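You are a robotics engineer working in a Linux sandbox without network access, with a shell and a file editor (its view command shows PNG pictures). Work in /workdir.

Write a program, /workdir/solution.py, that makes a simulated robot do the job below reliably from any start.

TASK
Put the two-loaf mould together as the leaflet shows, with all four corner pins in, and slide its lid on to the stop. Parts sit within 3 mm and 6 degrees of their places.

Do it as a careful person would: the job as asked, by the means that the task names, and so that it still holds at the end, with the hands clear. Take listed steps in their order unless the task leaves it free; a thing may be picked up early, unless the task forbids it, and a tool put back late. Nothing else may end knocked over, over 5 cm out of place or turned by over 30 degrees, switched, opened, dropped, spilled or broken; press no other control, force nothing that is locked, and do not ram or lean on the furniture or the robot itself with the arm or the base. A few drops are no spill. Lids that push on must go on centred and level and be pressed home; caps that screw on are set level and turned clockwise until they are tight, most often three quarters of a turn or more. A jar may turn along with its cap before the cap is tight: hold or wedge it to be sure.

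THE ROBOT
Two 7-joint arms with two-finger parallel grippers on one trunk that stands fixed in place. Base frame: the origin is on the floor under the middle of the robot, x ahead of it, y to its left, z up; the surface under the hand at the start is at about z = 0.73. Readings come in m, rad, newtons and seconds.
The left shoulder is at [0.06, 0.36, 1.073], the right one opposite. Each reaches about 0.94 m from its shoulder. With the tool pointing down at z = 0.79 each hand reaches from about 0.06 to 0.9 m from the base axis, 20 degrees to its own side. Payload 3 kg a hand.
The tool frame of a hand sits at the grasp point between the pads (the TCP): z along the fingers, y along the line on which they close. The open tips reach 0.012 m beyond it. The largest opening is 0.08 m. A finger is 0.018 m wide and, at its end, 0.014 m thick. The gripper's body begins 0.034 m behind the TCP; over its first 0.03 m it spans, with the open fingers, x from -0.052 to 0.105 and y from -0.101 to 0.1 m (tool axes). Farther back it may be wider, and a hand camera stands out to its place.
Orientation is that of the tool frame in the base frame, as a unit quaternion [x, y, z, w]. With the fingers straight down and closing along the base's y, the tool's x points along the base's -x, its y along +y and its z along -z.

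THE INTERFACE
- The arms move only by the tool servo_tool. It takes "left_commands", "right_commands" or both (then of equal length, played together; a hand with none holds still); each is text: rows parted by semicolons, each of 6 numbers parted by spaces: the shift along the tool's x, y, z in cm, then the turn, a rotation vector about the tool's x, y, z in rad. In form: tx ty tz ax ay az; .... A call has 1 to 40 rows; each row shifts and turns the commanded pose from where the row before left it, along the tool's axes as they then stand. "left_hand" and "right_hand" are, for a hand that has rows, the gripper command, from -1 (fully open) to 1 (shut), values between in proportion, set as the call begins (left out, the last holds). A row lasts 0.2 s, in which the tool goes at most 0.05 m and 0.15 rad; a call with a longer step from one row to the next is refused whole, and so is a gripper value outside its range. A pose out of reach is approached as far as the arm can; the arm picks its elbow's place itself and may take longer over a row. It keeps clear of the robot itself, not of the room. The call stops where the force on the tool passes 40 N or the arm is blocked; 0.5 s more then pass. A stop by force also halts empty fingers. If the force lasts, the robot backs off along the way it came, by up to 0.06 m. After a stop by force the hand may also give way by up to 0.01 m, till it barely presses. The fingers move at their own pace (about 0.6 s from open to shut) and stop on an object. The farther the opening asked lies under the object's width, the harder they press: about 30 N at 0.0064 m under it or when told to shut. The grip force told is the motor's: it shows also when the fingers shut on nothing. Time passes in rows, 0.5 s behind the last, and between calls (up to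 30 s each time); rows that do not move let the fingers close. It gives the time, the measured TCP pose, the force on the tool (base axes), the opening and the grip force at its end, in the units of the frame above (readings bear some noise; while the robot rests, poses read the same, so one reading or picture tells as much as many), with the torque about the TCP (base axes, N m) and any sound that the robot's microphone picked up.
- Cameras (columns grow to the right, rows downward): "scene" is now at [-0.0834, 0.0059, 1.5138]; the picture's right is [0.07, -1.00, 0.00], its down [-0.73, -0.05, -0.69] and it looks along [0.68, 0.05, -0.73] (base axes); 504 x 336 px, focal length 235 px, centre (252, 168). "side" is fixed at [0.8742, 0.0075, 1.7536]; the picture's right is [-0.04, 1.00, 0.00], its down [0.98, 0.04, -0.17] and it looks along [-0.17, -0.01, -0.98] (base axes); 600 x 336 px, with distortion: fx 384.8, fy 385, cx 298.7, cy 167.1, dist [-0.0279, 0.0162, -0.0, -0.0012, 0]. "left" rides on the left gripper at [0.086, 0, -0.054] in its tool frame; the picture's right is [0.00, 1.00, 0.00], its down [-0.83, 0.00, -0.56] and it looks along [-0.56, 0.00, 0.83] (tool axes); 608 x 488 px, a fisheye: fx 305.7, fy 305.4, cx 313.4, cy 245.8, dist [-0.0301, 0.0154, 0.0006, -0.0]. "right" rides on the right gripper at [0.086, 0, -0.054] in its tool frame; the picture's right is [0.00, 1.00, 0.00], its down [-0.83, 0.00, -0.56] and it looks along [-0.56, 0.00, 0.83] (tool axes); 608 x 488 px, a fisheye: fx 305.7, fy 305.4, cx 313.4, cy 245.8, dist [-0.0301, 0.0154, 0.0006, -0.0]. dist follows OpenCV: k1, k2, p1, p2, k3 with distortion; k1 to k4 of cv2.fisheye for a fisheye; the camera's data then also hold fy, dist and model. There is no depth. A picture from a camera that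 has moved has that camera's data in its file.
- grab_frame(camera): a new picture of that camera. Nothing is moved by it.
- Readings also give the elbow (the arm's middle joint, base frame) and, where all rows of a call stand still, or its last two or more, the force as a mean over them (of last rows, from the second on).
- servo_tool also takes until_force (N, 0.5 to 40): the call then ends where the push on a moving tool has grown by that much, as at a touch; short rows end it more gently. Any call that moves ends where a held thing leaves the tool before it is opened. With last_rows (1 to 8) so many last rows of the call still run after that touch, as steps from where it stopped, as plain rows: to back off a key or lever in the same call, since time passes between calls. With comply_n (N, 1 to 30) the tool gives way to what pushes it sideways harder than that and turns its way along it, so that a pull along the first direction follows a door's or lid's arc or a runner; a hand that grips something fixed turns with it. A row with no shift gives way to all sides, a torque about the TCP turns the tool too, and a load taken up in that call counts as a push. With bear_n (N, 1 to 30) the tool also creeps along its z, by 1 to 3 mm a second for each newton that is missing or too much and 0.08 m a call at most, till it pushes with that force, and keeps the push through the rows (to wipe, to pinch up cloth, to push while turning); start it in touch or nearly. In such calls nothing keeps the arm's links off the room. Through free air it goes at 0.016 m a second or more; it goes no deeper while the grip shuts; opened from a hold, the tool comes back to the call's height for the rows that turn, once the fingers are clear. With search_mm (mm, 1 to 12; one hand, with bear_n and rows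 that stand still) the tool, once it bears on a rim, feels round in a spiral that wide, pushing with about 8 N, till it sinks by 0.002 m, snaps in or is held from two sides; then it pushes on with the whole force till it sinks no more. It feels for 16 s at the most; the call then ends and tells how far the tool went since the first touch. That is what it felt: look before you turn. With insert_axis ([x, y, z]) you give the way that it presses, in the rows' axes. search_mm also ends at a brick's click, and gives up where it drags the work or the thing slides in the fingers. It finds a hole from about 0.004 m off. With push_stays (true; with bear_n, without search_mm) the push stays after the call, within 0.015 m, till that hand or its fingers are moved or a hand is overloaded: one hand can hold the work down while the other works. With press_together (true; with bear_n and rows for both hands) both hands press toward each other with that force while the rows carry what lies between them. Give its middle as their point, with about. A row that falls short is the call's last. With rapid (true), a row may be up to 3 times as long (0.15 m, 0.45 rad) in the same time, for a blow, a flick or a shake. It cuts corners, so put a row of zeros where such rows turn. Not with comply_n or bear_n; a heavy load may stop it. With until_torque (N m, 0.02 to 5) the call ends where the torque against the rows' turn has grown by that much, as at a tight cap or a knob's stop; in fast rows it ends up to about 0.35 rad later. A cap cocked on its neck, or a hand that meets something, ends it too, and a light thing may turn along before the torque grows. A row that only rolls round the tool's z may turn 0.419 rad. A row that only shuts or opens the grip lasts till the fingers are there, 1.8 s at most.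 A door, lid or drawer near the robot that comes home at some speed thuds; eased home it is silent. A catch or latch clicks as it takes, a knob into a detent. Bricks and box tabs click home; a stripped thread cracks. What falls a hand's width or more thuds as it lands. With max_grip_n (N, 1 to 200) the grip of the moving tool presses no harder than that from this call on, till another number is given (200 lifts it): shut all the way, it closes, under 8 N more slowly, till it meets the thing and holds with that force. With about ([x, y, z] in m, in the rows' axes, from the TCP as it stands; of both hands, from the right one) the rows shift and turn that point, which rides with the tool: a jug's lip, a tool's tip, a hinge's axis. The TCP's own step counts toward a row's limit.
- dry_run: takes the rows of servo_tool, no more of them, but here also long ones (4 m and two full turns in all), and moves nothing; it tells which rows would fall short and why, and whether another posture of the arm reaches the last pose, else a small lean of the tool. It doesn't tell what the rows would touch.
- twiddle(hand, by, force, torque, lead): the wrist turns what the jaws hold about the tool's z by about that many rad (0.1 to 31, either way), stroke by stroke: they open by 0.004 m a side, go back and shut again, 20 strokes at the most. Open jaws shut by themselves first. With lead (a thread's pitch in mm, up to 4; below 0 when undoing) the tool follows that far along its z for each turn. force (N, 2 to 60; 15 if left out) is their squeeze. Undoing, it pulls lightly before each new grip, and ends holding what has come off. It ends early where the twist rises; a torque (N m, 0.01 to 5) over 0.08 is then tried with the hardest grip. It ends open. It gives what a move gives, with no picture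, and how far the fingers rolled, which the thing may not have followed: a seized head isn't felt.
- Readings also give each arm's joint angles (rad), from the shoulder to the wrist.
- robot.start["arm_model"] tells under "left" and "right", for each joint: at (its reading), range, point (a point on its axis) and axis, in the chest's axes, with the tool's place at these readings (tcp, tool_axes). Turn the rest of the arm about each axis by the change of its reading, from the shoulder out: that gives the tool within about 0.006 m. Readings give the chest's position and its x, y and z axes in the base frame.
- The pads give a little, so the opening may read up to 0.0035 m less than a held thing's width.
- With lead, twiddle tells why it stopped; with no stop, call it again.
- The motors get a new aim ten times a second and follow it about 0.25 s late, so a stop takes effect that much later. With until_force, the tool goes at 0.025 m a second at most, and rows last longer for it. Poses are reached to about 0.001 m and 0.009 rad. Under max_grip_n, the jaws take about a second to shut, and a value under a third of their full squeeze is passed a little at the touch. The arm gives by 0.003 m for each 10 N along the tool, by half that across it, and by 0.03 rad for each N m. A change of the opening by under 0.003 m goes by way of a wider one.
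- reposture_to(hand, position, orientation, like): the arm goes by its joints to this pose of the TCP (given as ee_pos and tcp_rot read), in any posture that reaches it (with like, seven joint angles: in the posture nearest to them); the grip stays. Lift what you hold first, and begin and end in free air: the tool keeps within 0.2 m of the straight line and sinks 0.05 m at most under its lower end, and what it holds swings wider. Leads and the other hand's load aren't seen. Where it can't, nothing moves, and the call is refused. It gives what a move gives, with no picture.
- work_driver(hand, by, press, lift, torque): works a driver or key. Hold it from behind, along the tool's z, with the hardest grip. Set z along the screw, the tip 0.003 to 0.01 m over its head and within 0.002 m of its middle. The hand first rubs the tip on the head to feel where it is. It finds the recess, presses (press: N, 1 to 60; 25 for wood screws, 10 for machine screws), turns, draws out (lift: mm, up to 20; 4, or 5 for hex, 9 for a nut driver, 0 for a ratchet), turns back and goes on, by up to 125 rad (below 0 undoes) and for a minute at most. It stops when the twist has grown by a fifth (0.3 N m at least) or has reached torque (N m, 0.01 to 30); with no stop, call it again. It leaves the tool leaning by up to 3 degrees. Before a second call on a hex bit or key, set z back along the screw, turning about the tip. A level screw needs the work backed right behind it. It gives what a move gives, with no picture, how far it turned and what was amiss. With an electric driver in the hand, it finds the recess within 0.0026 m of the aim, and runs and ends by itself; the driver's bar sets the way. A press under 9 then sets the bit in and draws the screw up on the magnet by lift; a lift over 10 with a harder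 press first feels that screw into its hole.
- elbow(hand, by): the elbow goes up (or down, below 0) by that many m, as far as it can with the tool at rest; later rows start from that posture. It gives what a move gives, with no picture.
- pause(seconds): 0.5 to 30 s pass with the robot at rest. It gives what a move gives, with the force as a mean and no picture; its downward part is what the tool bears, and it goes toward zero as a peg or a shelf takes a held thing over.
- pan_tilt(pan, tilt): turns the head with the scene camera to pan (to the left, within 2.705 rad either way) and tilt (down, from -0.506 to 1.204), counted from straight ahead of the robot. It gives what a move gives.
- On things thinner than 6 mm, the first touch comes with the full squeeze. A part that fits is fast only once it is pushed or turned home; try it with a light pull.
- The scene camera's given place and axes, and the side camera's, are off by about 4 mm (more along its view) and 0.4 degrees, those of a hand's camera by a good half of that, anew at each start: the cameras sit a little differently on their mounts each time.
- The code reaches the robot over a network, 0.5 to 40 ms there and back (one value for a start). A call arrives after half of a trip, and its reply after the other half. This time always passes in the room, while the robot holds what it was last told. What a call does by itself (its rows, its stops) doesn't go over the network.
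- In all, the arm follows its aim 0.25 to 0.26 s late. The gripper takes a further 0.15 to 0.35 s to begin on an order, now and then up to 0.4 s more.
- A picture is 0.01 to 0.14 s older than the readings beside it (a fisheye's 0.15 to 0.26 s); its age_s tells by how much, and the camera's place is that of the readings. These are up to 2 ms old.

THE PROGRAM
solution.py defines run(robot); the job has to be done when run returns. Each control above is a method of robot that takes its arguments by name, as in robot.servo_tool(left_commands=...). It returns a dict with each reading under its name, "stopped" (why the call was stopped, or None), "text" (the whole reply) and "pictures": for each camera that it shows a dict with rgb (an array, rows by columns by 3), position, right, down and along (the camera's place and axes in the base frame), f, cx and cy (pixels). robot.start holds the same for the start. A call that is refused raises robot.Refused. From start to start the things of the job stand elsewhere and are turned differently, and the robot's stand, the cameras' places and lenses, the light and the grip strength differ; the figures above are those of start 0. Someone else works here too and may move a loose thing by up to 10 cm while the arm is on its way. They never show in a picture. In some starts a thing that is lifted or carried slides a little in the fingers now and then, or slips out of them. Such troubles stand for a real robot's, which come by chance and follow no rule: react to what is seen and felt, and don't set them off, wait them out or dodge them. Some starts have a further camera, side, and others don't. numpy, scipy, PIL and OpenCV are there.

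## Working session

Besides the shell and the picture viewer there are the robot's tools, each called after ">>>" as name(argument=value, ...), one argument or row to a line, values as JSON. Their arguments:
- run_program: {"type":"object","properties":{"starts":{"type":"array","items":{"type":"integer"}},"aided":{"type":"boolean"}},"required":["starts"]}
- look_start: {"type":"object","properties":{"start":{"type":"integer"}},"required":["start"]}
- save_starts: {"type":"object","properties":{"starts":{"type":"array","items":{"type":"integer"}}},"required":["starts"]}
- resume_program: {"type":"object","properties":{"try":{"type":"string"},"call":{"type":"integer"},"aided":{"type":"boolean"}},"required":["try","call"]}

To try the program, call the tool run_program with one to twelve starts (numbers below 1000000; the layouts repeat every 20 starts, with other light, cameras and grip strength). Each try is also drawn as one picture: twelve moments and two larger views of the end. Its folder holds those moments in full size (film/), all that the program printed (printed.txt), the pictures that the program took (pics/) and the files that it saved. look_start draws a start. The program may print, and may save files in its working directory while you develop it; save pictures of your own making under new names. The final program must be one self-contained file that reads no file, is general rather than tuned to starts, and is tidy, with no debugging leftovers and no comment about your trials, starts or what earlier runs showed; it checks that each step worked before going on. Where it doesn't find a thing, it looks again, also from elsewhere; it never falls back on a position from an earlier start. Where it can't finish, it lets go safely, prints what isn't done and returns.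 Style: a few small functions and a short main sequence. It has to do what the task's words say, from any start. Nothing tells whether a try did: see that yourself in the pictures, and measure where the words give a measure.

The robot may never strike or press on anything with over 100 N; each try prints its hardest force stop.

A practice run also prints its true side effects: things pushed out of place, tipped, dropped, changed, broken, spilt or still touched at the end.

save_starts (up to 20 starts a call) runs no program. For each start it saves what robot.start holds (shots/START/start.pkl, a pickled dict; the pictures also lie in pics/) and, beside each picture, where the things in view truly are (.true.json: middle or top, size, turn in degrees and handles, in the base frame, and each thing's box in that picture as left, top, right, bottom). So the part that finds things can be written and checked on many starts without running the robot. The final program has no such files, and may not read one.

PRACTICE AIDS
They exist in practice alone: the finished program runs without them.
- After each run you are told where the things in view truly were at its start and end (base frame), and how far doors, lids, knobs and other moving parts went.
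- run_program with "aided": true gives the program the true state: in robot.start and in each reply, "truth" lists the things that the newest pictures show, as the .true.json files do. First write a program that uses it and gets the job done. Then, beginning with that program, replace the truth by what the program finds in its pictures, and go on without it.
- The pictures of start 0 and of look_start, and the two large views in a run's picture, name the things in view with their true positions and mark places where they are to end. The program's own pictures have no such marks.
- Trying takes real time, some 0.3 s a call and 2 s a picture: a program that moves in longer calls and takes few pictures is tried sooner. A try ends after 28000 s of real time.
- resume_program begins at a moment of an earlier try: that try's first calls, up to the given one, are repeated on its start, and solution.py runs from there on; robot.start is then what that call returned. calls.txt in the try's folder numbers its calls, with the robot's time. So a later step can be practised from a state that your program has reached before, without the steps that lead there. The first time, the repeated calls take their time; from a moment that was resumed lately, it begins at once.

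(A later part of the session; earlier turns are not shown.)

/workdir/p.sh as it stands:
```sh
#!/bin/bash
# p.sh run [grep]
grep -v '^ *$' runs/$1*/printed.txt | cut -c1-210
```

```bash
cd /workdir && ./p.sh 018_start34 | awk '/== install divider/{f=1} f' | cut -c1-215 | head -40;  ./p.sh 018_start27 | sed -n 470,482p | cut -c1-215
```

```text
== install divider
  #228 t388/867 r [470.2 -420.0 989.1 -0.0 0.2 -0.1] e[0.2 0.0 -0.9|-0.0 0.2 -0.1] F[0.5 -1.0 0.0] T[0.03 0.01 0.02] w32.4 g0 
  #229 t390/869 l [731.2 163.1 910.4 -0.9 0.0 0.2] e[-1.7 -1.8 0.4|-0.2 0.0 0.2] F[0.1 -0.6 -0.4] T[-0.01 -0.04 -0.02] w20.0 g0 
  #230 t394/872 l [732.9 166.0 837.8 -1.0 -0.3 -0.3] e[0.0 1.1 -0.2|-0.3 -0.3 -0.3] F[-0.4 -0.1 -0.4] T[-0.02 0.05 0.01] w20.0 g0 
  shot 32 left #232
    refine rack 0.86 [ 1.78 -0.87  0.    0.    0.   -0.01] -> [735.23 209.03  -0.74]
  #233 t397/876 l [735.6 164.5 807.9 -1.0 -0.3 -0.3] e[1.0 0.5 -0.1|-0.3 -0.3 -0.3] F[-1.2 -0.1 0.2] T[0.03 0.02 -0.04] w20.0 g0 
  #234 t398/878 l [734.8 164.3 808.1 -0.5 0.2 -0.3] e[0.2 0.3 0.1|0.3 0.2 -0.3] F[0.4 -0.6 0.9] T[-0.02 0.02 -0.01] w20.0 g0 
  #235 t400/879 l [735.2 164.2 778.4 -0.5 0.2 -0.3] e[0.6 0.2 0.4|0.3 0.2 -0.3] F[0.4 -0.4 -0.7] T[-0.04 -0.01 -0.01] w20.0 g0 
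  #236 t401/881 l [735.2 164.2 778.4 -0.5 0.2 -0.3] e[0.6 0.2 0.4|0.3 0.2 -0.3] F[-0.2 0.2 0.2] T[0.00 -0.01 0.01] w3.4 g40 
  #237 t402/884 l [735.2 164.1 823.6 -0.5 0.3 -0.3] e[0.6 0.1 0.6|0.3 0.3 -0.3] F[-0.3 0.6 -0.3] T[0.00 0.00 0.02] w3.2 g40 
  #238 t404/886 l [663.0 27.4 910.5 -0.5 0.5 -0.3] e[29.5 56.1 0.5|0.0 0.2 -0.3] F[-0.6 -1.2 -0.1] T[0.15 -0.04 0.03] w0.0 g31 stopped in row 7 (left hand): the held thing left the tool
  !TROUBLE the left hand was stopped on its way
== recover divider
  #239 t406/887 l [663.6 29.4 911.5 -0.3 0.2 -0.5] e[0.6 2.0 1.0|0.1 -0.2 -0.1] F[0.1 -0.4 0.0] T[0.01 0.00 0.03] w19.8 g0 
  #240 t407/889 l [663.7 29.5 951.5 -0.3 0.2 -0.5] e[0.1 0.1 0.0|0.0 0.0 0.0] F[0.4 0.1 -0.1] T[-0.01 0.02 0.00] w19.8 g0 
  #241 t408/890 l [734.6 163.6 911.1 -0.8 0.0 0.0] e[-0.0 -0.4 1.1|-0.1 0.0 0.0] F[-0.1 -1.6 -0.5] T[0.04 -0.03 0.00] w19.8 g0 
  #242 t412/893 l [735.3 164.1 837.3 -0.7 0.0 0.2] e[0.7 0.1 -0.7|0.1 0.0 0.2] F[-0.9 -0.3 -0.4] T[0.02 -0.02 -0.02] w19.8 g0 
  shot 33 left #244
      TRUE copper divider [733. 168. 769.] yaw -1.0 tilt 8
    refine rack 0.53 [-0.78  0.2   0.    0.    0.    0.13] -> [734.45 209.23  -0.61]
    refine rack 0.58 [-0.71 -2.73  0.    0.    0.    0.14] -> [734.48 209.31  -0.61]
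    refine rack 0.37 [ 1.74  0.02  0.    0.    0.   -1.57] -> [739.96 302.1    0.18]
    refine rack 0.26 [-1.25 -0.52  0.    0.    0.    1.34] -> [736.94 298.64  -4.41]
    refine rack 0.22 [ 1.11  0.52  0.    0.    0.   -0.62] -> [739.27 218.67   6.13]
    refine divider 0.44 [-0.16 -0.35 -0.05 -0.02 -0.03  0.03] -> 
    refine divider 0.39 [-0.14 -0.47 -0.04 -0.08 -0.02  0.03] -> 
    refine divider 0.41 [ 0.2  -0.51  0.17 -0.04  0.    0.07] -> 
   sight divider !NO
  !TROUBLE the divider is lost
Stopped: the divider is lost. Not in place: divider, lid
== withdraw
  #245 t416/899 l [470.5 400.0 990.4 -0.3 -0.2 -0.1] e[0.5 0.0 0.4|-0.3 -0.2 -0.1] F[0.4 0.2 -0.7] T[0.01 0.02 0.00] w19.8 g0 
  #262 t442/1074 r [763.9 -38.0 757.6 180.5 0.5 0.0] e[-0.0 -0.4 0.1|0.2 0.5 0.0] F[-0.9 0.0 0.2] T[0.03 -0.03 0.00] w61.6 g0 
  #263 t444/1077 r [763.9 -38.2 757.5 180.5 0.5 0.0] e[-0.0 -0.6 0.0|0.2 0.5 0.0] F[-0.4 0.4 -0.4] T[0.01 -0.14 0.06] w44.0 g20 
  #264 t445/1080 r [763.2 -39.0 801.8 180.5 0.3 0.0] e[-0.7 -1.4 -0.7|0.2 0.3 0.0] F[0.0 -0.7 -2.6] T[0.02 -0.03 0.02] w44.0 g20 
  #265 t447/1083 r [706.2 -132.1 910.3 180.2 0.9 0.0] e[73.7 121.7 0.3|0.2 0.5 0.0] F[-0.5 -2.0 0.9] T[0.19 -0.05 0.00] w0.1 g16 stopped in row 7 (right hand): the held thing left the tool
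  !TROUBLE the right hand was stopped on its way
== recover lid
  #266 t449/1085 r [706.8 -128.9 908.7 180.5 0.8 -0.1] e[0.6 3.2 -1.6|0.2 -0.1 -0.1] F[0.3 0.0 0.1] T[0.00 0.01 -0.03] w62.3 g0 
  #267 t450/1086 r [706.5 -128.8 948.6 180.5 0.8 -0.1] e[-0.3 0.1 -0.1|0.0 0.0 0.0] F[-0.1 -0.1 -0.3] T[0.02 0.03 0.02] w62.3 g0 
  shot 36 right #269
      TRUE black sliding lid [762. -40. 747.] yaw -87.0 tilt 0
    refine lid 0.69 [ 4.47 -0.52  0.    0.    0.    2.77] -> [762.4  -38.59 -87.06]
  #270 t453/1090 r [762.3 -39.8 912.2 183.1 -0.2 -0.0] e[-0.1 -1.2 2.2|0.1 -0.2 -0.0] F[0.4 -1.5 1.2] T[0.04 0.00 0.02] w62.3 g0 
  #271 t457/1094 r [762.3 -36.4 814.9 183.0 -0.1 -0.0] e[-0.1 2.2 -2.6|0.0 -0.1 -0.0] F[0.2 0.0 -0.3] T[-0.02 0.04 0.01] w62.3 g0 
```

```bash
cd /workdir; cat build.sh; wc -l src/*; cat src/a_geom.py src/b_shapes.py
```

```text
#!/bin/bash
# build.sh [final|dev|exp]
cd /workdir
case $1 in
final) cat src/*.py > solution.py;;
exp) cat src/*.py state.py exp.py hooks.py > solution.py;;
*) cat src/*.py hooks.py > solution.py;;
esac
python3 -m py_compile solution.py
   64 src/a_geom.py
  100 src/b_shapes.py
  209 src/c_vision.py
  110 src/d_rig.py
  143 src/e_bench.py
  307 src/f_job.py
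  933 total
"""Assembles the two-loaf mould and slides its lid on.

Things are found and measured by fitting the edges of their shapes to the pictures of the hand cameras. The base is
drawn to where the hands reach all of it; then each part is picked, measured in the fingers, put in and looked at.
Lengths are in mm, angles in degrees, and poses are 4 x 4 matrices.
"""
from contextlib import suppress

import cv2
import numpy as np
from scipy.spatial.transform import Rotation

TABLE = 730.0
HANDS = ('left', 'right')
UP = np.array([0.0, 0.0, 1.0])


# ---------------------------------------------------------------- poses

def frame(x=0.0, y=0.0, z=0.0, yaw=0.0, pitch=0.0, roll=0.0):
    pose = np.eye(4)
    pose[:3, :3] = Rotation.from_euler('ZYX', [yaw, pitch, roll], degrees=True).as_matrix()
    pose[:3, 3] = x, y, z
    return pose


def twist(step):
    """Pose of a small shift (mm) and rotation vector (degrees)."""
    pose = np.eye(4)
    pose[:3, :3] = cv2.Rodrigues(np.radians(step[3:]))[0]
    pose[:3, 3] = step[:3]
    return pose


def untwist(pose):
    return np.r_[pose[:3, 3], Rotation.from_matrix(pose[:3, :3]).as_rotvec(degrees=True)]


def inv(pose):
    return np.linalg.inv(pose)


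def carry(pose, points):
    return np.asarray(points, float) @ pose[:3, :3].T + pose[:3, 3]


def shifted(pose, by):
    pose = pose.copy()
    pose[:3, 3] += by
    return pose


def distance(a, b, level=False):
    return np.linalg.norm((a - b)[:2 if level else 3, 3])


def yaw_of(pose):
    return np.degrees(np.arctan2(pose[1, 0], pose[0, 0]))


def wrap(angle, period=360.0):
    return (angle + period / 2) % period - period / 2


# ---------------------------------------------------------------- shapes

def box(x0, x1, y0, y1, z0, z1):
    return [[min(x0, x1), min(y0, y1), min(z0, z1)], [max(x0, x1), max(y0, y1), max(z0, z1)]]


def inside(boxes, points):
    points = points[:, None]
    return ((points > boxes[:, 0]) & (points < boxes[:, 1])).all(2).any(1)


def box_edges(boxes, spacing):
    """Samples of the outer edges of a union of boxes: point, tangent, two face normals, dark side."""
    axes, rows = np.eye(3), []
    for low, high in boxes:
        for k in range(3):
            i, j, length = (k + 1) % 3, (k + 2) % 3, high[k] - low[k]
            count = int(np.ceil(length / spacing))
            for a in (-1, 1):
                for b in (-1, 1):
                    for t in (np.arange(count) + 0.5) / count:
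                        point = (low + high + (high - low) * (a * axes[i] + b * axes[j])) / 2
                        point[k] = low[k] + t * length
                        rows.append([point, axes[k], a * axes[i], b * axes[j], np.zeros(3)])
    rows = np.array(rows)
    step = 0.3 * (rows[:, 2] - rows[:, 3])
    return rows[~inside(boxes, rows[:, 0] + step) & ~inside(boxes, rows[:, 0] - step)]


def rim(points, outward):
    """Samples of the rim of a dark opening in a level face."""
    return np.array([[p, np.cross(UP, o), UP, UP, -np.asarray(o, float)] for p, o in zip(points, outward)])


def hole(x, y, z, radius):
    outward = [(np.cos(a), np.sin(a), 0) for a in np.arange(8) * np.pi / 4]
    return rim((x, y, z) + radius * np.array(outward), outward)


def slot(x, y, z, half_x, half_y):
    def spread(half):
        return np.linspace(2.5 - half, half - 2.5, int(half / 4) + 1)
    return np.concatenate(
        [rim([(x + t, y + s * half_y, z)], [(0, s, 0)]) for s in (-1, 1) for t in spread(half_x)]
        + [rim([(x + s * half_x, y + t, z)], [(s, 0, 0)]) for s in (-1, 1) for t in spread(half_y)])


def rod(radius, z0, z1):
    """Samples of an upright round rod, of which only the outline shows."""
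    def outward(angle):
        return np.array([np.cos(angle), np.sin(angle), 0])
    half = np.pi / 16
    return np.array([[radius * outward(a) + z * UP, UP, outward(a - half), outward(a + half), 0 * UP]
                     for a in np.arange(16) * 2 * half for z in np.arange(z0, z1, 2.0)])


def collar(radius, z, face):
    """Samples of the round edge of a rod's upper (face 1) or lower (face -1) end."""
    outward = [np.array([np.cos(a), np.sin(a), 0]) for a in np.arange(20) * np.pi / 10]
    return np.array([[radius * o + z * UP, np.cross(UP, o), o, face * UP, 0 * UP] for o in outward])


def border(start, end, dark):
    """Samples of a straight border with its dark side toward dark."""
    along = np.subtract(end, start) / np.linalg.norm(np.subtract(end, start))
    return np.array([[point, along, UP, UP, dark] for point in np.linspace(start, end, 6)])


class Shape:
    """A rigid body as boxes, with the edges by which it is found in a picture; blank boxes only hide things."""

    def __init__(self, boxes, extra=(), spacing=8.0, blank=()):
        self.boxes = np.array([*boxes, *blank], float)
        self.edges = np.concatenate([box_edges(np.array(boxes, float), spacing), *extra] if boxes else extra)
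        self.top = self.edges[:, 0, 2].max()


BOTH = (-1, 1)
BASE = Shape([box(-131, 131, -56, 56, -16, -0.3)],
             [slot(0, 44.1 * s, -0.7, 81.2, 2.4) for s in BOTH] + [slot(100 * s, 0, -0.7, 2.55, 20.7) for s in BOTH]
             + [hole(117.2 * s, 34 * t, -0.7, 3.6) for s in BOTH for t in BOTH])
SIDE = Shape([box(-104, 104, -2, 2, 0, 70.2), box(-80.3, 80.3, -2, 2, -10, 0), box(-99.7, 99.7, -9.1, -2, 67.5, 70.2)]
             + [box(103 * s, 128 * s, -2, 19, 0, 14) for s in BOTH],
             [hole(117.2 * s, 10, 14, 4.6) for s in BOTH], spacing=6, blank=[box(-7, 7, 2, 7.5, 0, 66.5)])
END = Shape([box(-41.5, 41.5, -2, 2, 0, 70), box(-19, 19, -2, 2, -10, 0), box(-41.5, 41.5, -28, -2, 14.8, 28)],
            [hole(34 * s, -17.2, 28, 4.2) for s in BOTH], spacing=4)
DIVIDER = Shape([box(-41, 41, -2, 2, 0, 68)], spacing=4)
LID = Shape([box(-107.5, 107.5, -57.5, 57.5, 0, 3), box(104.5, 107.5, -54.5, 54.5, -7, 0),
             box(-21.3, 21.3, -8.6, 8.6, 3, 25.5)]
            + [box(-107.5, 107.5, 54.5 * s, 57.5 * s, -8, 0) for s in BOTH], spacing=6)
PIN = Shape([], [rod(7.8, 2, 27), collar(7.8, 28.5, 1), collar(7.5, 0.5, -1), rod(2.9, -32, -1)],
            blank=[box(-6, 6, -6, 6, 0, 28), box(-2, 2, -2, 2, -38, 0)])
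PADS = Shape([], [border((-9, 49.1 * s, -7.5), (-9, 49.4 * s, 3.5), (0, -s, 0)) for s in BOTH]
             + [border((-7.5, 49.2 * s, 5.4), (7.5, 49.2 * s, 5.4), (0, -s, 0)) for s in BOTH]
             + [border((9, 41.5 * s, 6.1), (9, 47 * s, 6.1), (-1, 0, 0)) for s in BOTH]
             + [border((-9, 41.5 * s, -9.2), (-9, 47 * s, -9.2), (0, 0, 1)) for s in BOTH])
RACK = Shape([box(-145, 145, -77.5, 77.5, 0, 15)])
BLOCK = Shape([box(-89.7, 89.7, -29.7, 29.7, 0, 44.8)])
```

```bash
cd /workdir; cat src/c_vision.py src/d_rig.py
```

```text
# ---------------------------------------------------------------- pictures

class Body:
    """A thing with its pose in the frame of what bears it: another body, a hand (by name) or the room (None)."""

    def __init__(self, name, shape=None, pose=None, bearer=None):
        self.name, self.shape, self.pose, self.bearer = name, shape, pose, bearer

    def place(self, tools=None):
        if self.bearer is None:
            return self.pose
        return (tools[self.bearer] if self.bearer in HANDS else self.bearer.place(tools)) @ self.pose

    def known(self):
        return self.bearer.known() if isinstance(self.bearer, Body) else self.pose is not None


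def hand_boxes(opening):
    """The gripper in its upright frame: body, front block, wrist and fingers; the camera comes last."""
    gap = opening / 2
    return np.array([box(-33, 33, -103, 103, 34, 100), box(30, 53, -16, 16, 36, 80), box(-50, 50, -50, 50, 100, 260)]
                    + [box(-10, 10, s * (gap - 1), s * (gap + 16), -13, 10) for s in BOTH]
                    + [box(-12, 12, s * (gap + 8), s * (gap + 28), 10, 36) for s in BOTH]
                    + [box(-106, -30, -14, 14, 42, 85)], float)


def blocked(boxes, eye, points):
    """Whether the boxes hide the points from the eye."""
    with np.errstate(divide='ignore', invalid='ignore'):
        t = (boxes[None] - eye) / (points - eye)[:, None, None]
    near, far = t.min(2).max(2), t.max(2).min(2)
    return ((near < far) & (far > 0) & (near < 1)).any(1)


def camera_pose(picture):
    pose = frame(*np.array(picture['position']) * 1000)
    pose[:3, :3] = Rotation.from_matrix(np.column_stack([picture[k] for k in ('right', 'down', 'along')])).as_matrix()
    return pose


class View:
    """A picture of a hand camera, with the state of the hands when it was taken."""

    def __init__(self, hand, picture, mount, tools, openings):
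        self.hand, self.mount, self.tools, self.openings = hand, mount, tools, openings
        self.focal = np.array([picture['f'], picture['fy']])
        self.centre = np.array([picture['cx'], picture['cy']])
        self.dist = picture['dist']
        self.rgb = cv2.GaussianBlur(picture['rgb'].astype(np.float32), (0, 0), 0.7)

    @property
    def pose(self):
        return self.mount.place(self.tools)

    def project(self, points):
        q = carry(inv(self.pose), points)
        radius = np.hypot(q[..., 0], q[..., 1]) + 1e-9
        angle = np.arctan2(radius, q[..., 2])
        square, (k1, k2, k3, k4) = angle * angle, self.dist
        bent = angle * (1 + square * (k1 + square * (k2 + square * (k3 + square * k4))))
        return q[..., :2] * (bent / radius)[..., None] * self.focal + self.centre

    def framed(self, pixels):
        size = np.array(self.rgb.shape[1::-1])
        return (((pixels > 5) & (pixels < size - 6)).all(-1)
                & (np.linalg.norm((pixels - self.centre) / self.focal, axis=-1) < 1.02))

    def sample(self, pixels):
        flat = pixels.reshape(len(pixels), -1, 2).astype(np.float32)
        return cv2.remap(self.rgb, flat, None, cv2.INTER_CUBIC).reshape(*pixels.shape[:-1], 3)

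    def sees(self, points, bodies, anywhere=False):
        """Which points are hidden by no body and, unless anywhere, lie in the picture and behind no hand."""
        eye, seen = self.pose[:3, 3], points[:, 2] > TABLE - 1
        solids = [(b.place(self.tools), b.shape.boxes) for b in bodies if b.known()]
        if not anywhere:
            solids += [(self.tools[h], hand_boxes(self.openings[h])[:-1 if h == self.hand else None]) for h in HANDS]
            seen &= self.framed(self.project(points))
        for pose, boxes in solids:
            seen[seen] = ~blocked(boxes, carry(inv(pose), eye), carry(inv(pose), points[seen]))
        return seen

    def edges(self, body, bodies, anywhere=False):
        """The body's edge samples that this picture shows."""
        pose, edges = body.place(self.tools), body.shape.edges
        if body.shape is PADS:
            return edges
        sight = carry(inv(pose), self.pose[:3, 3]) - edges[:, 0]
        sight /= np.linalg.norm(sight, axis=1)[:, None]
        faces = np.einsum('nki,ni->nk', edges[:, 2:4], sight)
        smooth = abs((edges[:, 2] * edges[:, 3]).sum(1) - 0.9) < 0.09
        facing = np.where(smooth, faces.prod(1) < 0, faces.max(1) > 0.05)
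        across = abs((edges[:, 1] * sight).sum(1)) < 0.97
        lifted = edges[:, 0] + 1.2 * (edges[:, 2] + edges[:, 3] + edges[:, 4])
        return edges[facing & across & self.sees(carry(pose, lifted), bodies, anywhere)]

    def crossings(self, pose, edges):
        """Pixels of edge samples, their normals (a pixel or 0.5 mm long), and whether those point to a dark side."""
        points = carry(pose, edges[:, 0])
        pixels = self.project(points)
        length = np.maximum(0.5 * self.focal[0] / np.linalg.norm(points - self.pose[:3, 3], axis=1), 1)
        along = self.project(carry(pose, edges[:, 0] + 0.1 * edges[:, 1])) - pixels
        normals = along[:, ::-1] * (-1, 1) / (np.linalg.norm(along, axis=1)[:, None] + 1e-9)
        dark = np.sign(((self.project(carry(pose, edges[:, 0] + 0.1 * edges[:, 4])) - pixels) * normals).sum(1))
        return pixels, normals * np.where(dark < 0, -length, length)[:, None], dark != 0

    def contrast(self, pixels, normals, dark, reach):
        """Offsets along the normals, and the picture's edge strength at each of them."""
        offsets = np.arange(-reach - 1, reach + 1.01, 0.5)
        line = pixels[:, None] + offsets[:, None] * normals[:, None]
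        along = normals[:, None, ::-1] * (1, -1)
        colours = sum(self.sample(line + k * along) for k in (-1, 0, 1)) / 3
        drop = colours[:, :-2] - colours[:, 2:]
        strength = np.where(dark[:, None], np.maximum(drop.mean(2), 0), np.sqrt((drop ** 2).mean(2)))
        return offsets[1:-1], strength

    def match(self, pose, edges, reach):
        """For each edge sample the picture's edge nearby: its pixel, the normal and a weight."""
        pixels, normals, dark = self.crossings(pose, edges)
        offsets, strength = self.contrast(pixels, normals, dark, reach)
        before, here, after = strength[:, :-2], strength[:, 1:-1], strength[:, 2:]
        merit = np.sqrt(here) * ((here >= before) & (here > after)) / (1 + (offsets[1:-1] / reach) ** 2)
        best = np.arange(len(pixels)), merit.argmax(1)
        before, here, after = before[best], here[best], after[best]
        fine = 0.25 * (after - before) / np.maximum(2 * here - before - after, 1e-6)
        weight = np.clip((here - 1.5) / 5, 0, 1) * (merit[best] > 0)
        pixels = pixels + (offsets[1:-1][best[1]] + np.clip(fine, -0.3, 0.3))[:, None] * normals
        return pixels, normals / (normals ** 2).sum(1)[:, None], weight


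def fit(views, targets, bodies, slack, reaches=(5, 3, 2, 2)):
    """Moves the bodies (or camera mounts) in slack, each within its six tolerances, till the targets' edges lie on
    the pictures' edges. Returns the share of the lengthwise or other edges that then agree, whichever is less."""
    free = [(body, axis, value) for body, values in slack.items() for axis, value in enumerate(values) if value]
    origin = {body: body.pose for body in slack}
    firmness = np.array([1 / value for _, _, value in free])
    x = np.zeros(len(free))

    def misses(x):
        steps = {body: np.zeros(6) for body in slack}
        for (body, axis, _), value in zip(free, x):
            steps[body][axis] = value
        for body, step in steps.items():
            body.pose = twist(step) @ origin[body] if body.bearer in HANDS else origin[body] @ twist(step)
        return np.concatenate([((view.project(carry(body.place(view.tools), edges[:, 0])) - pixels) * normals).sum(1)
                               for view, body, edges, pixels, normals, _ in matches])

    for reach in reaches:
        shown = [(view, body, view.edges(body, bodies)) for view in views for body in targets]
        matches = [(view, body, edges, *view.match(body.place(view.tools), edges, reach))
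                   for view, body, edges in shown if len(edges)]
        if not matches:
            return 0.0
        weight = np.concatenate([match[-1] for match in matches])
        miss = misses(x)
        slope = np.array([(misses(x + 0.01 * e) - miss) / 0.01 for e in np.eye(len(x))]).reshape(len(x), len(miss)).T
        step = np.zeros(len(x))
        for scale in reach * np.array([1, 0.5, 0.35, 0.25, 0.25, 0.25]):
            trust = slope.T * weight / (1 + ((miss + slope @ step) / scale) ** 2) ** 2
            step = np.linalg.solve(trust @ slope + np.diag(firmness ** 2), -trust @ miss - firmness ** 2 * x)
        x = x + step
        miss = misses(x)
    agrees = (abs(miss) < 1.2) & (weight > 0.1)
    main = inv(targets[0].place(views[0].tools))
    along = np.concatenate([edges[:, 1] @ (main @ body.place(view.tools))[0, :3] for view, body, edges, *_ in matches])
    lengthwise, overall = abs(along) > 0.9, min(agrees.sum() / max(len(miss), 30), 0.6)
    return min((agrees[kind].sum() + 5 * overall) / (kind.sum() + 5) for kind in (lengthwise, ~lengthwise))


def grain(view, xs, ys, z):
    """The picture's edges as if they lay level at height z: per cell, their direction with the angle doubled."""
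    pixels = view.project(np.stack(np.broadcast_arrays(xs[:, None], ys[None], z), -1))
    flat = np.log(np.maximum(view.sample(pixels), 0) + 25)
    gx, gy = (cv2.Sobel(flat, -1, *axis) / 8 for axis in ((0, 1), (1, 0)))
    field = np.stack([(gx * gx - gy * gy).mean(2), (2 * gx * gy).mean(2)], -1)
    field /= ((gx * gx + gy * gy).mean(2) + 0.025 ** 2)[..., None]
    return cv2.GaussianBlur(field * view.framed(pixels)[..., None], (0, 0), 0.7)


def sweep(view, body, group, area, poses, count=4, cell=3.0):
    """The likeliest places of a body with all it bears, turned as in one of the poses, anywhere in the area."""
    (x0, x1, y0, y1), margin = area, 56
    xs, ys = (np.arange(low - margin * cell, high + margin * cell, cell) for low, high in ((x0, x1), (y0, y1)))
    size, fields, found, before = (len(xs) - 2 * margin, len(ys) - 2 * margin), {}, [], body.pose
    for pose in poses:
        middle = np.array([(x0 + x1) / 2, (y0 + y1) / 2, 0])
        body.pose = shifted(pose, middle)
        total, samples = np.zeros(size, np.float32), 0
        for member in group:
            place, edges = member.place(), view.edges(member, group, anywhere=True)
            along = edges[:, 1] @ place[:3, :3].T
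            level = np.flatnonzero(abs(along[:, 2]) < 0.3)[::max(len(edges) // 80, 1)]
            for (x, y, z), (u, v, _) in zip(carry(place, edges[level, 0]) - middle, along[level]):
                z = 4 * round(z / 4)
                if z not in fields:
                    fields[z] = np.moveaxis(grain(view, xs, ys, z), -1, 0).astype(np.float32, order='C')
                i, j = margin + round(x / cell), margin + round(y / cell)
                window = fields[z][:, i:i + size[0], j:j + size[1]]
                total += np.float32(v * v - u * u) * window[0] - np.float32(2 * u * v) * window[1]
            samples += len(level)
        i, j = np.unravel_index(total.argmax(), size)
        found.append((total[i, j] / max(samples, 1), shifted(pose, (x0 + i * cell, y0 + j * cell, 0))))
    body.pose, best = before, []
    for _, pose in sorted(found, key=lambda entry: -entry[0]):
        if all(np.linalg.norm(untwist(inv(other) @ pose)) > 8 for other in best):
            best.append(pose)
    return best[:count]


# ---------------------------------------------------------------- the robot

FLIP = np.diag([-1.0, 1.0, -1.0, 1.0])       # from a hand's upright frame (z up, camera at -x) to its tool frame
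WRIST_MIDDLE = {'left': -70, 'right': 60}    # the yaw in the middle of each wrist's range
SHOULDERS = {'left': (60, 360, 1073), 'right': (60, -360, 1073)}
PARKED = {'left': frame(470, 400, 990), 'right': frame(470, -420, 990)}


def hand_at(x, y, z, yaw=0.0, lean=0.0):
    """A pose of a hand whose fingers point down, or by lean away from its camera."""
    return frame(x, y, z, yaw, -lean)


def coordinates(hand, pose):
    """Place and angles of a hand, with the yaw counted within the range of its wrist."""
    yaw, pitch, roll = Rotation.from_matrix(pose[:3, :3]).as_euler('ZYX', degrees=True)
    return np.r_[pose[:3, 3], WRIST_MIDDLE[hand] + wrap(yaw - WRIST_MIDDLE[hand]), pitch, roll]


def row(start, end):
    """The servo row that leads from one pose of a hand to another."""
    step = untwist(FLIP @ inv(start) @ end @ FLIP)
    return ' '.join(f'{value:.5f}' for value in (*step[:3] / 10, *np.radians(step[3:])))


def overreach(hand, pose):
    """How much farther than the arm comfortably stretches its wrist would be from the shoulder."""
    x, y, z = carry(inv(pose), SHOULDERS[hand])
    return np.hypot(np.hypot(x, y) - 88, z - 210) - 707


class Rig:
    """The robot: moves its hands to poses, keeps the readings and takes pictures."""

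    def __init__(self, robot):
        self.robot, self.state = robot, robot.start
        self.aim = self.tools()
        self.mounts = {hand: Body('camera', None, inv(self.aim[hand]) @ camera_pose(self.state['pictures'][hand]), hand)
                       for hand in HANDS}
        self.settled = True

    def tool(self, hand):
        pose = frame(*np.array(self.state[hand + '_ee_pos']) * 1000)
        pose[:3, :3] = Rotation.from_quat(self.state[hand + '_tcp_rot']).as_matrix()
        return pose @ FLIP

    def tools(self):
        return {hand: self.tool(hand) for hand in HANDS}

    def opening(self, hand):
        return self.state[hand + '_width'] * 1000

    def force(self, hand):
        return np.array(self.state[hand + '_wrist_force'])

    def holds(self, hand, width):
        return abs(self.opening(hand) - width) < 2.5 and self.state[hand + '_grasp_force'] > 8

    def settle(self):
        if not self.settled:
            self.state, self.settled = self.robot.pause(seconds=0.8), True

    def look(self, hand):
        self.settle()
        picture = self.robot.grab_frame(camera=hand)['pictures'][hand]
        return View(hand, picture, self.mounts[hand], self.tools(), {h: self.opening(h) for h in HANDS})

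    def move(self, hand, *goals, step=46.0, opening=None, rest=0, **options):
        """Leads the aim through the goals in rows of at most step mm. False if the robot stopped on the way."""
        path = [self.aim[hand]]
        for goal in goals:
            start, end = coordinates(hand, path[-1]), coordinates(hand, goal)
            count = int(max(np.linalg.norm((end - start)[:3]) / step, np.linalg.norm((end - start)[3:]) / 8.2)) + 1
            path += [frame(*c) for c in np.linspace(start, end, count + 1)[1:]]
        path += [path[-1]] * rest
        if opening is not None:
            options[hand + '_hand'] = 1 - opening / 40
        self.settled = False
        for first in range(0, len(path) - 1, 40):
            piece = path[first:first + 41]
            options[hand + '_commands'] = ';'.join(map(row, piece, piece[1:]))
            self.state = self.robot.servo_tool(**options)
            astray = self.state['stopped'] or distance(self.tool(hand), piece[-1]) > 12
            self.aim[hand] = self.tool(hand) if astray else piece[-1]
            if self.state['stopped']:
                return False
        return True

    def travel(self, hand, *goals, **options):
        """A long move through free air, after which the aim is reckoned anew from where the hand is."""
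        arrived = self.move(hand, *goals, **options)
        self.aim[hand] = self.tool(hand)
        return arrived

    def home_in(self, hand, goal):
        """A short move that is corrected till the friction of the joints leaves no error worth the name."""
        tips = np.array([(-50, 0, -50), (50, 0, -50)])
        for attempt in range(5):
            if not self.move(hand, goal, step=5, **({} if attempt else {'until_force': 12})):
                return False
            miss = inv(goal) @ self.tool(hand)
            if (abs(carry(miss, tips) - tips) < (0.7, 0.7, 1.2)).all():
                break
            self.aim[hand] = goal @ twist(0.6 * untwist(miss))
        return True

    def grip(self, hand, opening, **options):
        return self.move(hand, opening=opening, rest=1, **options)
```

```bash
cd /workdir; cat src/e_bench.py
```

```text
# ---------------------------------------------------------------- the things on the table

ON_TABLE = (15, 15, 0, 0, 0, 8)              # tolerances of a fit: shifts along and turns about a thing's own axes
PLAY = (0.4, 0.3, 0, 0.4, 0, 0.15)
IN_HOLDER = (1.5, 1, 1, 0.7, 0.7, 0.5)
GRIPPED = (1, 0.4, 0.3, 0.2, 0.15, 0.5)      # these three along and about the hand's axes
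SLID = (2, 0.4, 3, 0.2, 0.2, 0.5)
SLID_AND_TURNED = (4, 0.4, 4, 0.2, 3, 0.5)
FOUND = 0.55                                 # the share of agreeing edges above which a fit is believed
FOUND_AGAIN = 0.35                           # the same for a thing that was seen there a moment ago


class Trouble(Exception):
    """A step did not work out."""


def require(condition, otherwise):
    if not condition:
        raise Trouble(otherwise)


class Seat(Body):
    """A place for a part on a bearer, with the poses by which the part nears it; it is looked at from the first."""

    def __init__(self, bearer, pose, *ways):
        super().__init__('seat', None, pose, bearer)
        self.ways = ways


class Part(Body):
    """A part of the mould: its places in the holder and in the mould, and how it is gripped."""

    def __init__(self, name, shape, home, seat, hand, grasp, width, opening):
        super().__init__(name, shape, home.pose, home.bearer)
        self.home, self.seat = home, seat
        self.hand, self.grasp, self.width, self.opening = hand, grasp, width, opening

    def in_place(self):
        return self.pose is self.seat.pose


def kit(base, rack, block):
    """The parts in the order of the leaflet."""
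    tongue, shank = (frame(0, 0, 28), frame(0, 0, 13)), (frame(0, 0, 60), frame(0, 0, 41))
    between_sides = (frame(0, 15, 95, 15), frame(0, 15, 74, 15), frame(0, 15, 63, 15), frame(0, 15, 62),
                     frame(0, 2, 45), frame(0, 2, 16), frame(0, 0, 13))
    sides = [Part(name, SIDE, Seat(rack, frame(0, y, 15.6)), Seat(base, frame(yaw=yaw) @ frame(0, -44), *tongue),
                  'left', frame(0, 2.5, 55, yaw), width=9, opening=30)
             for name, y, yaw in (('near side', 56, 0), ('far side', 12, 180))]
    ends = [Part(name, END, Seat(rack, frame(94 * s, -40, 15.6)),
                 Seat(base, frame(100 * s, 0, 0, 90 * s), *between_sides),
                 'left', frame(x, 0, 43, 180), width=4, opening=20)
            for name, s, x in (('left end', -1, 0), ('right end', 1, -18))]
    pins = [Part(f'pin {k + 1}', PIN, Seat(block, frame(45 * k - 67.5, 0, 45)),
                 Seat(base, frame(117.2 * s, 34 * t, 28, 180), *shank),
                 'right', frame(0, 0, 17), width=15.6, opening=32)
            for k, (s, t) in enumerate([(-1, 1), (-1, -1), (1, 1), (1, -1)])]
    divider = Part('divider', DIVIDER, Seat(rack, frame(0, -45, 5)),
                   Seat(base, frame(yaw=90), frame(0, 0, 105), frame(0, 0, 73)),
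                   'left', frame(0, 0, 43), width=4, opening=20)
    lid = Part('lid', LID, Seat(None, None), Seat(base, frame(0, 0, 70), frame(220, 0, 22), frame(220, 0, 5.3)),
               'right', frame(0, 0, 19.5, -90), width=44, opening=62)
    return [*sides, *ends, *pins, divider, lid]


class Bench:
    """The robot and what it knows of the things on the table."""

    def __init__(self, robot):
        self.rig = Rig(robot)
        self.base, self.rack, self.block = Body('base', BASE), Body('rack', RACK), Body('pin holder', BLOCK)
        self.parts = kit(self.base, self.rack, self.block)
        self.lid = self.parts[-1]
        self.bodies = [self.base, self.rack, self.block, *self.parts]

    def group(self, *bearers):
        """The bodies with all that they bear."""
        return [body for body in self.bodies if body in bearers or body.bearer in bearers]

    def refine(self, view, body, slack=ON_TABLE, reaches=(5, 3, 2, 2)):
        """Fits a body to the picture, with what it bears free within its play. Returns the share of agreeing edges."""
        borne = {part: part.pose for part in self.parts if part.bearer is body}
        share = fit([view], [body, *borne], self.bodies, {body: slack} | {part: PLAY for part in borne}, reaches)
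        for part, pose in borne.items():
            part.pose = pose
        return share

    def fits(self, view, body, poses, slack):
        """The shares and poses of fits that begin at these poses."""
        before, tried = body.pose, []
        for body.pose in poses:
            tried.append((self.refine(view, body, slack), body.pose))
        body.pose = before
        return tried

    def inspect(self, view, part):
        """Measures how a held part lies in the fingers, where it may have slid or turned."""
        def merit(entry):
            slip = untwist(entry[1] @ inv(part.pose))
            return entry[0] - 0.012 * min(np.linalg.norm(slip[:3]), 6) - 0.03 * min(abs(slip[4]), 6)

        overlap = carry(part.pose, part.shape.top * UP)[2] + 12
        tried = self.fits(view, part, [part.pose], GRIPPED)
        tried += self.fits(view, part, [frame(0, 0, -z) @ part.pose for z in np.arange(-3, overlap, 3)], SLID)
        if max(share for share, _ in tried) < 0.7:
            turns = (-4, 0, 4) if part.shape is SIDE else (-12, -6, 0, 6, 12)
            slips = [frame(0, 0, z, 0, turn) @ part.pose for z in (0, -6) for turn in turns]
            tried += self.fits(view, part, slips, SLID_AND_TURNED)
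        share, pose = max(tried, key=merit)
        if share > 0.5:
            part.pose = pose

    def sight(self, view, part, seat):
        """Looks for a part in a seat or standing proud of it, and notes which. False if the picture shows neither."""
        part.pose, part.bearer = seat.pose, seat.bearer
        for z in (0, 5, 10):
            (share, pose), = self.fits(view, part, [seat.pose @ frame(0, 0, z)], IN_HOLDER)
            off = untwist(inv(seat.pose) @ pose)
            if share > 0.5:
                if abs(off[:3]).max() > 2.2 or abs(off[3:]).max() > 3:
                    part.pose = pose
                return True
        part.pose, part.bearer = part.home.pose, part.home.bearer
        return False

    def search(self, view, body, around, span):
        """Looks for a thing on the table within span of a pose and 45 degrees of its turn. True if it is found."""
        x, y, z = around[:3, 3]
        area = max(x - span, 560), x + span, max(y - span, -385), y + span
        turns = [frame(0, 0, z, yaw_of(around) + turn) for turn in np.arange(-45, 46, 2.5)]
        places = sweep(view, body, self.group(body), area, turns)
        share, pose = max(self.fits(view, body, places, ON_TABLE), key=lambda entry: entry[0])
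        if share > FOUND:
            body.pose = pose
        return share > FOUND

    def spot(self, view, body, bar=FOUND):
        """Brings the pose of a thing on the table up to date. False if the picture does not show it."""
        before = body.pose
        if self.refine(view, body, reaches=(8, 5, 3, 2)) > bar:
            return True
        body.pose = before
        return self.search(view, body, before, 120)
```

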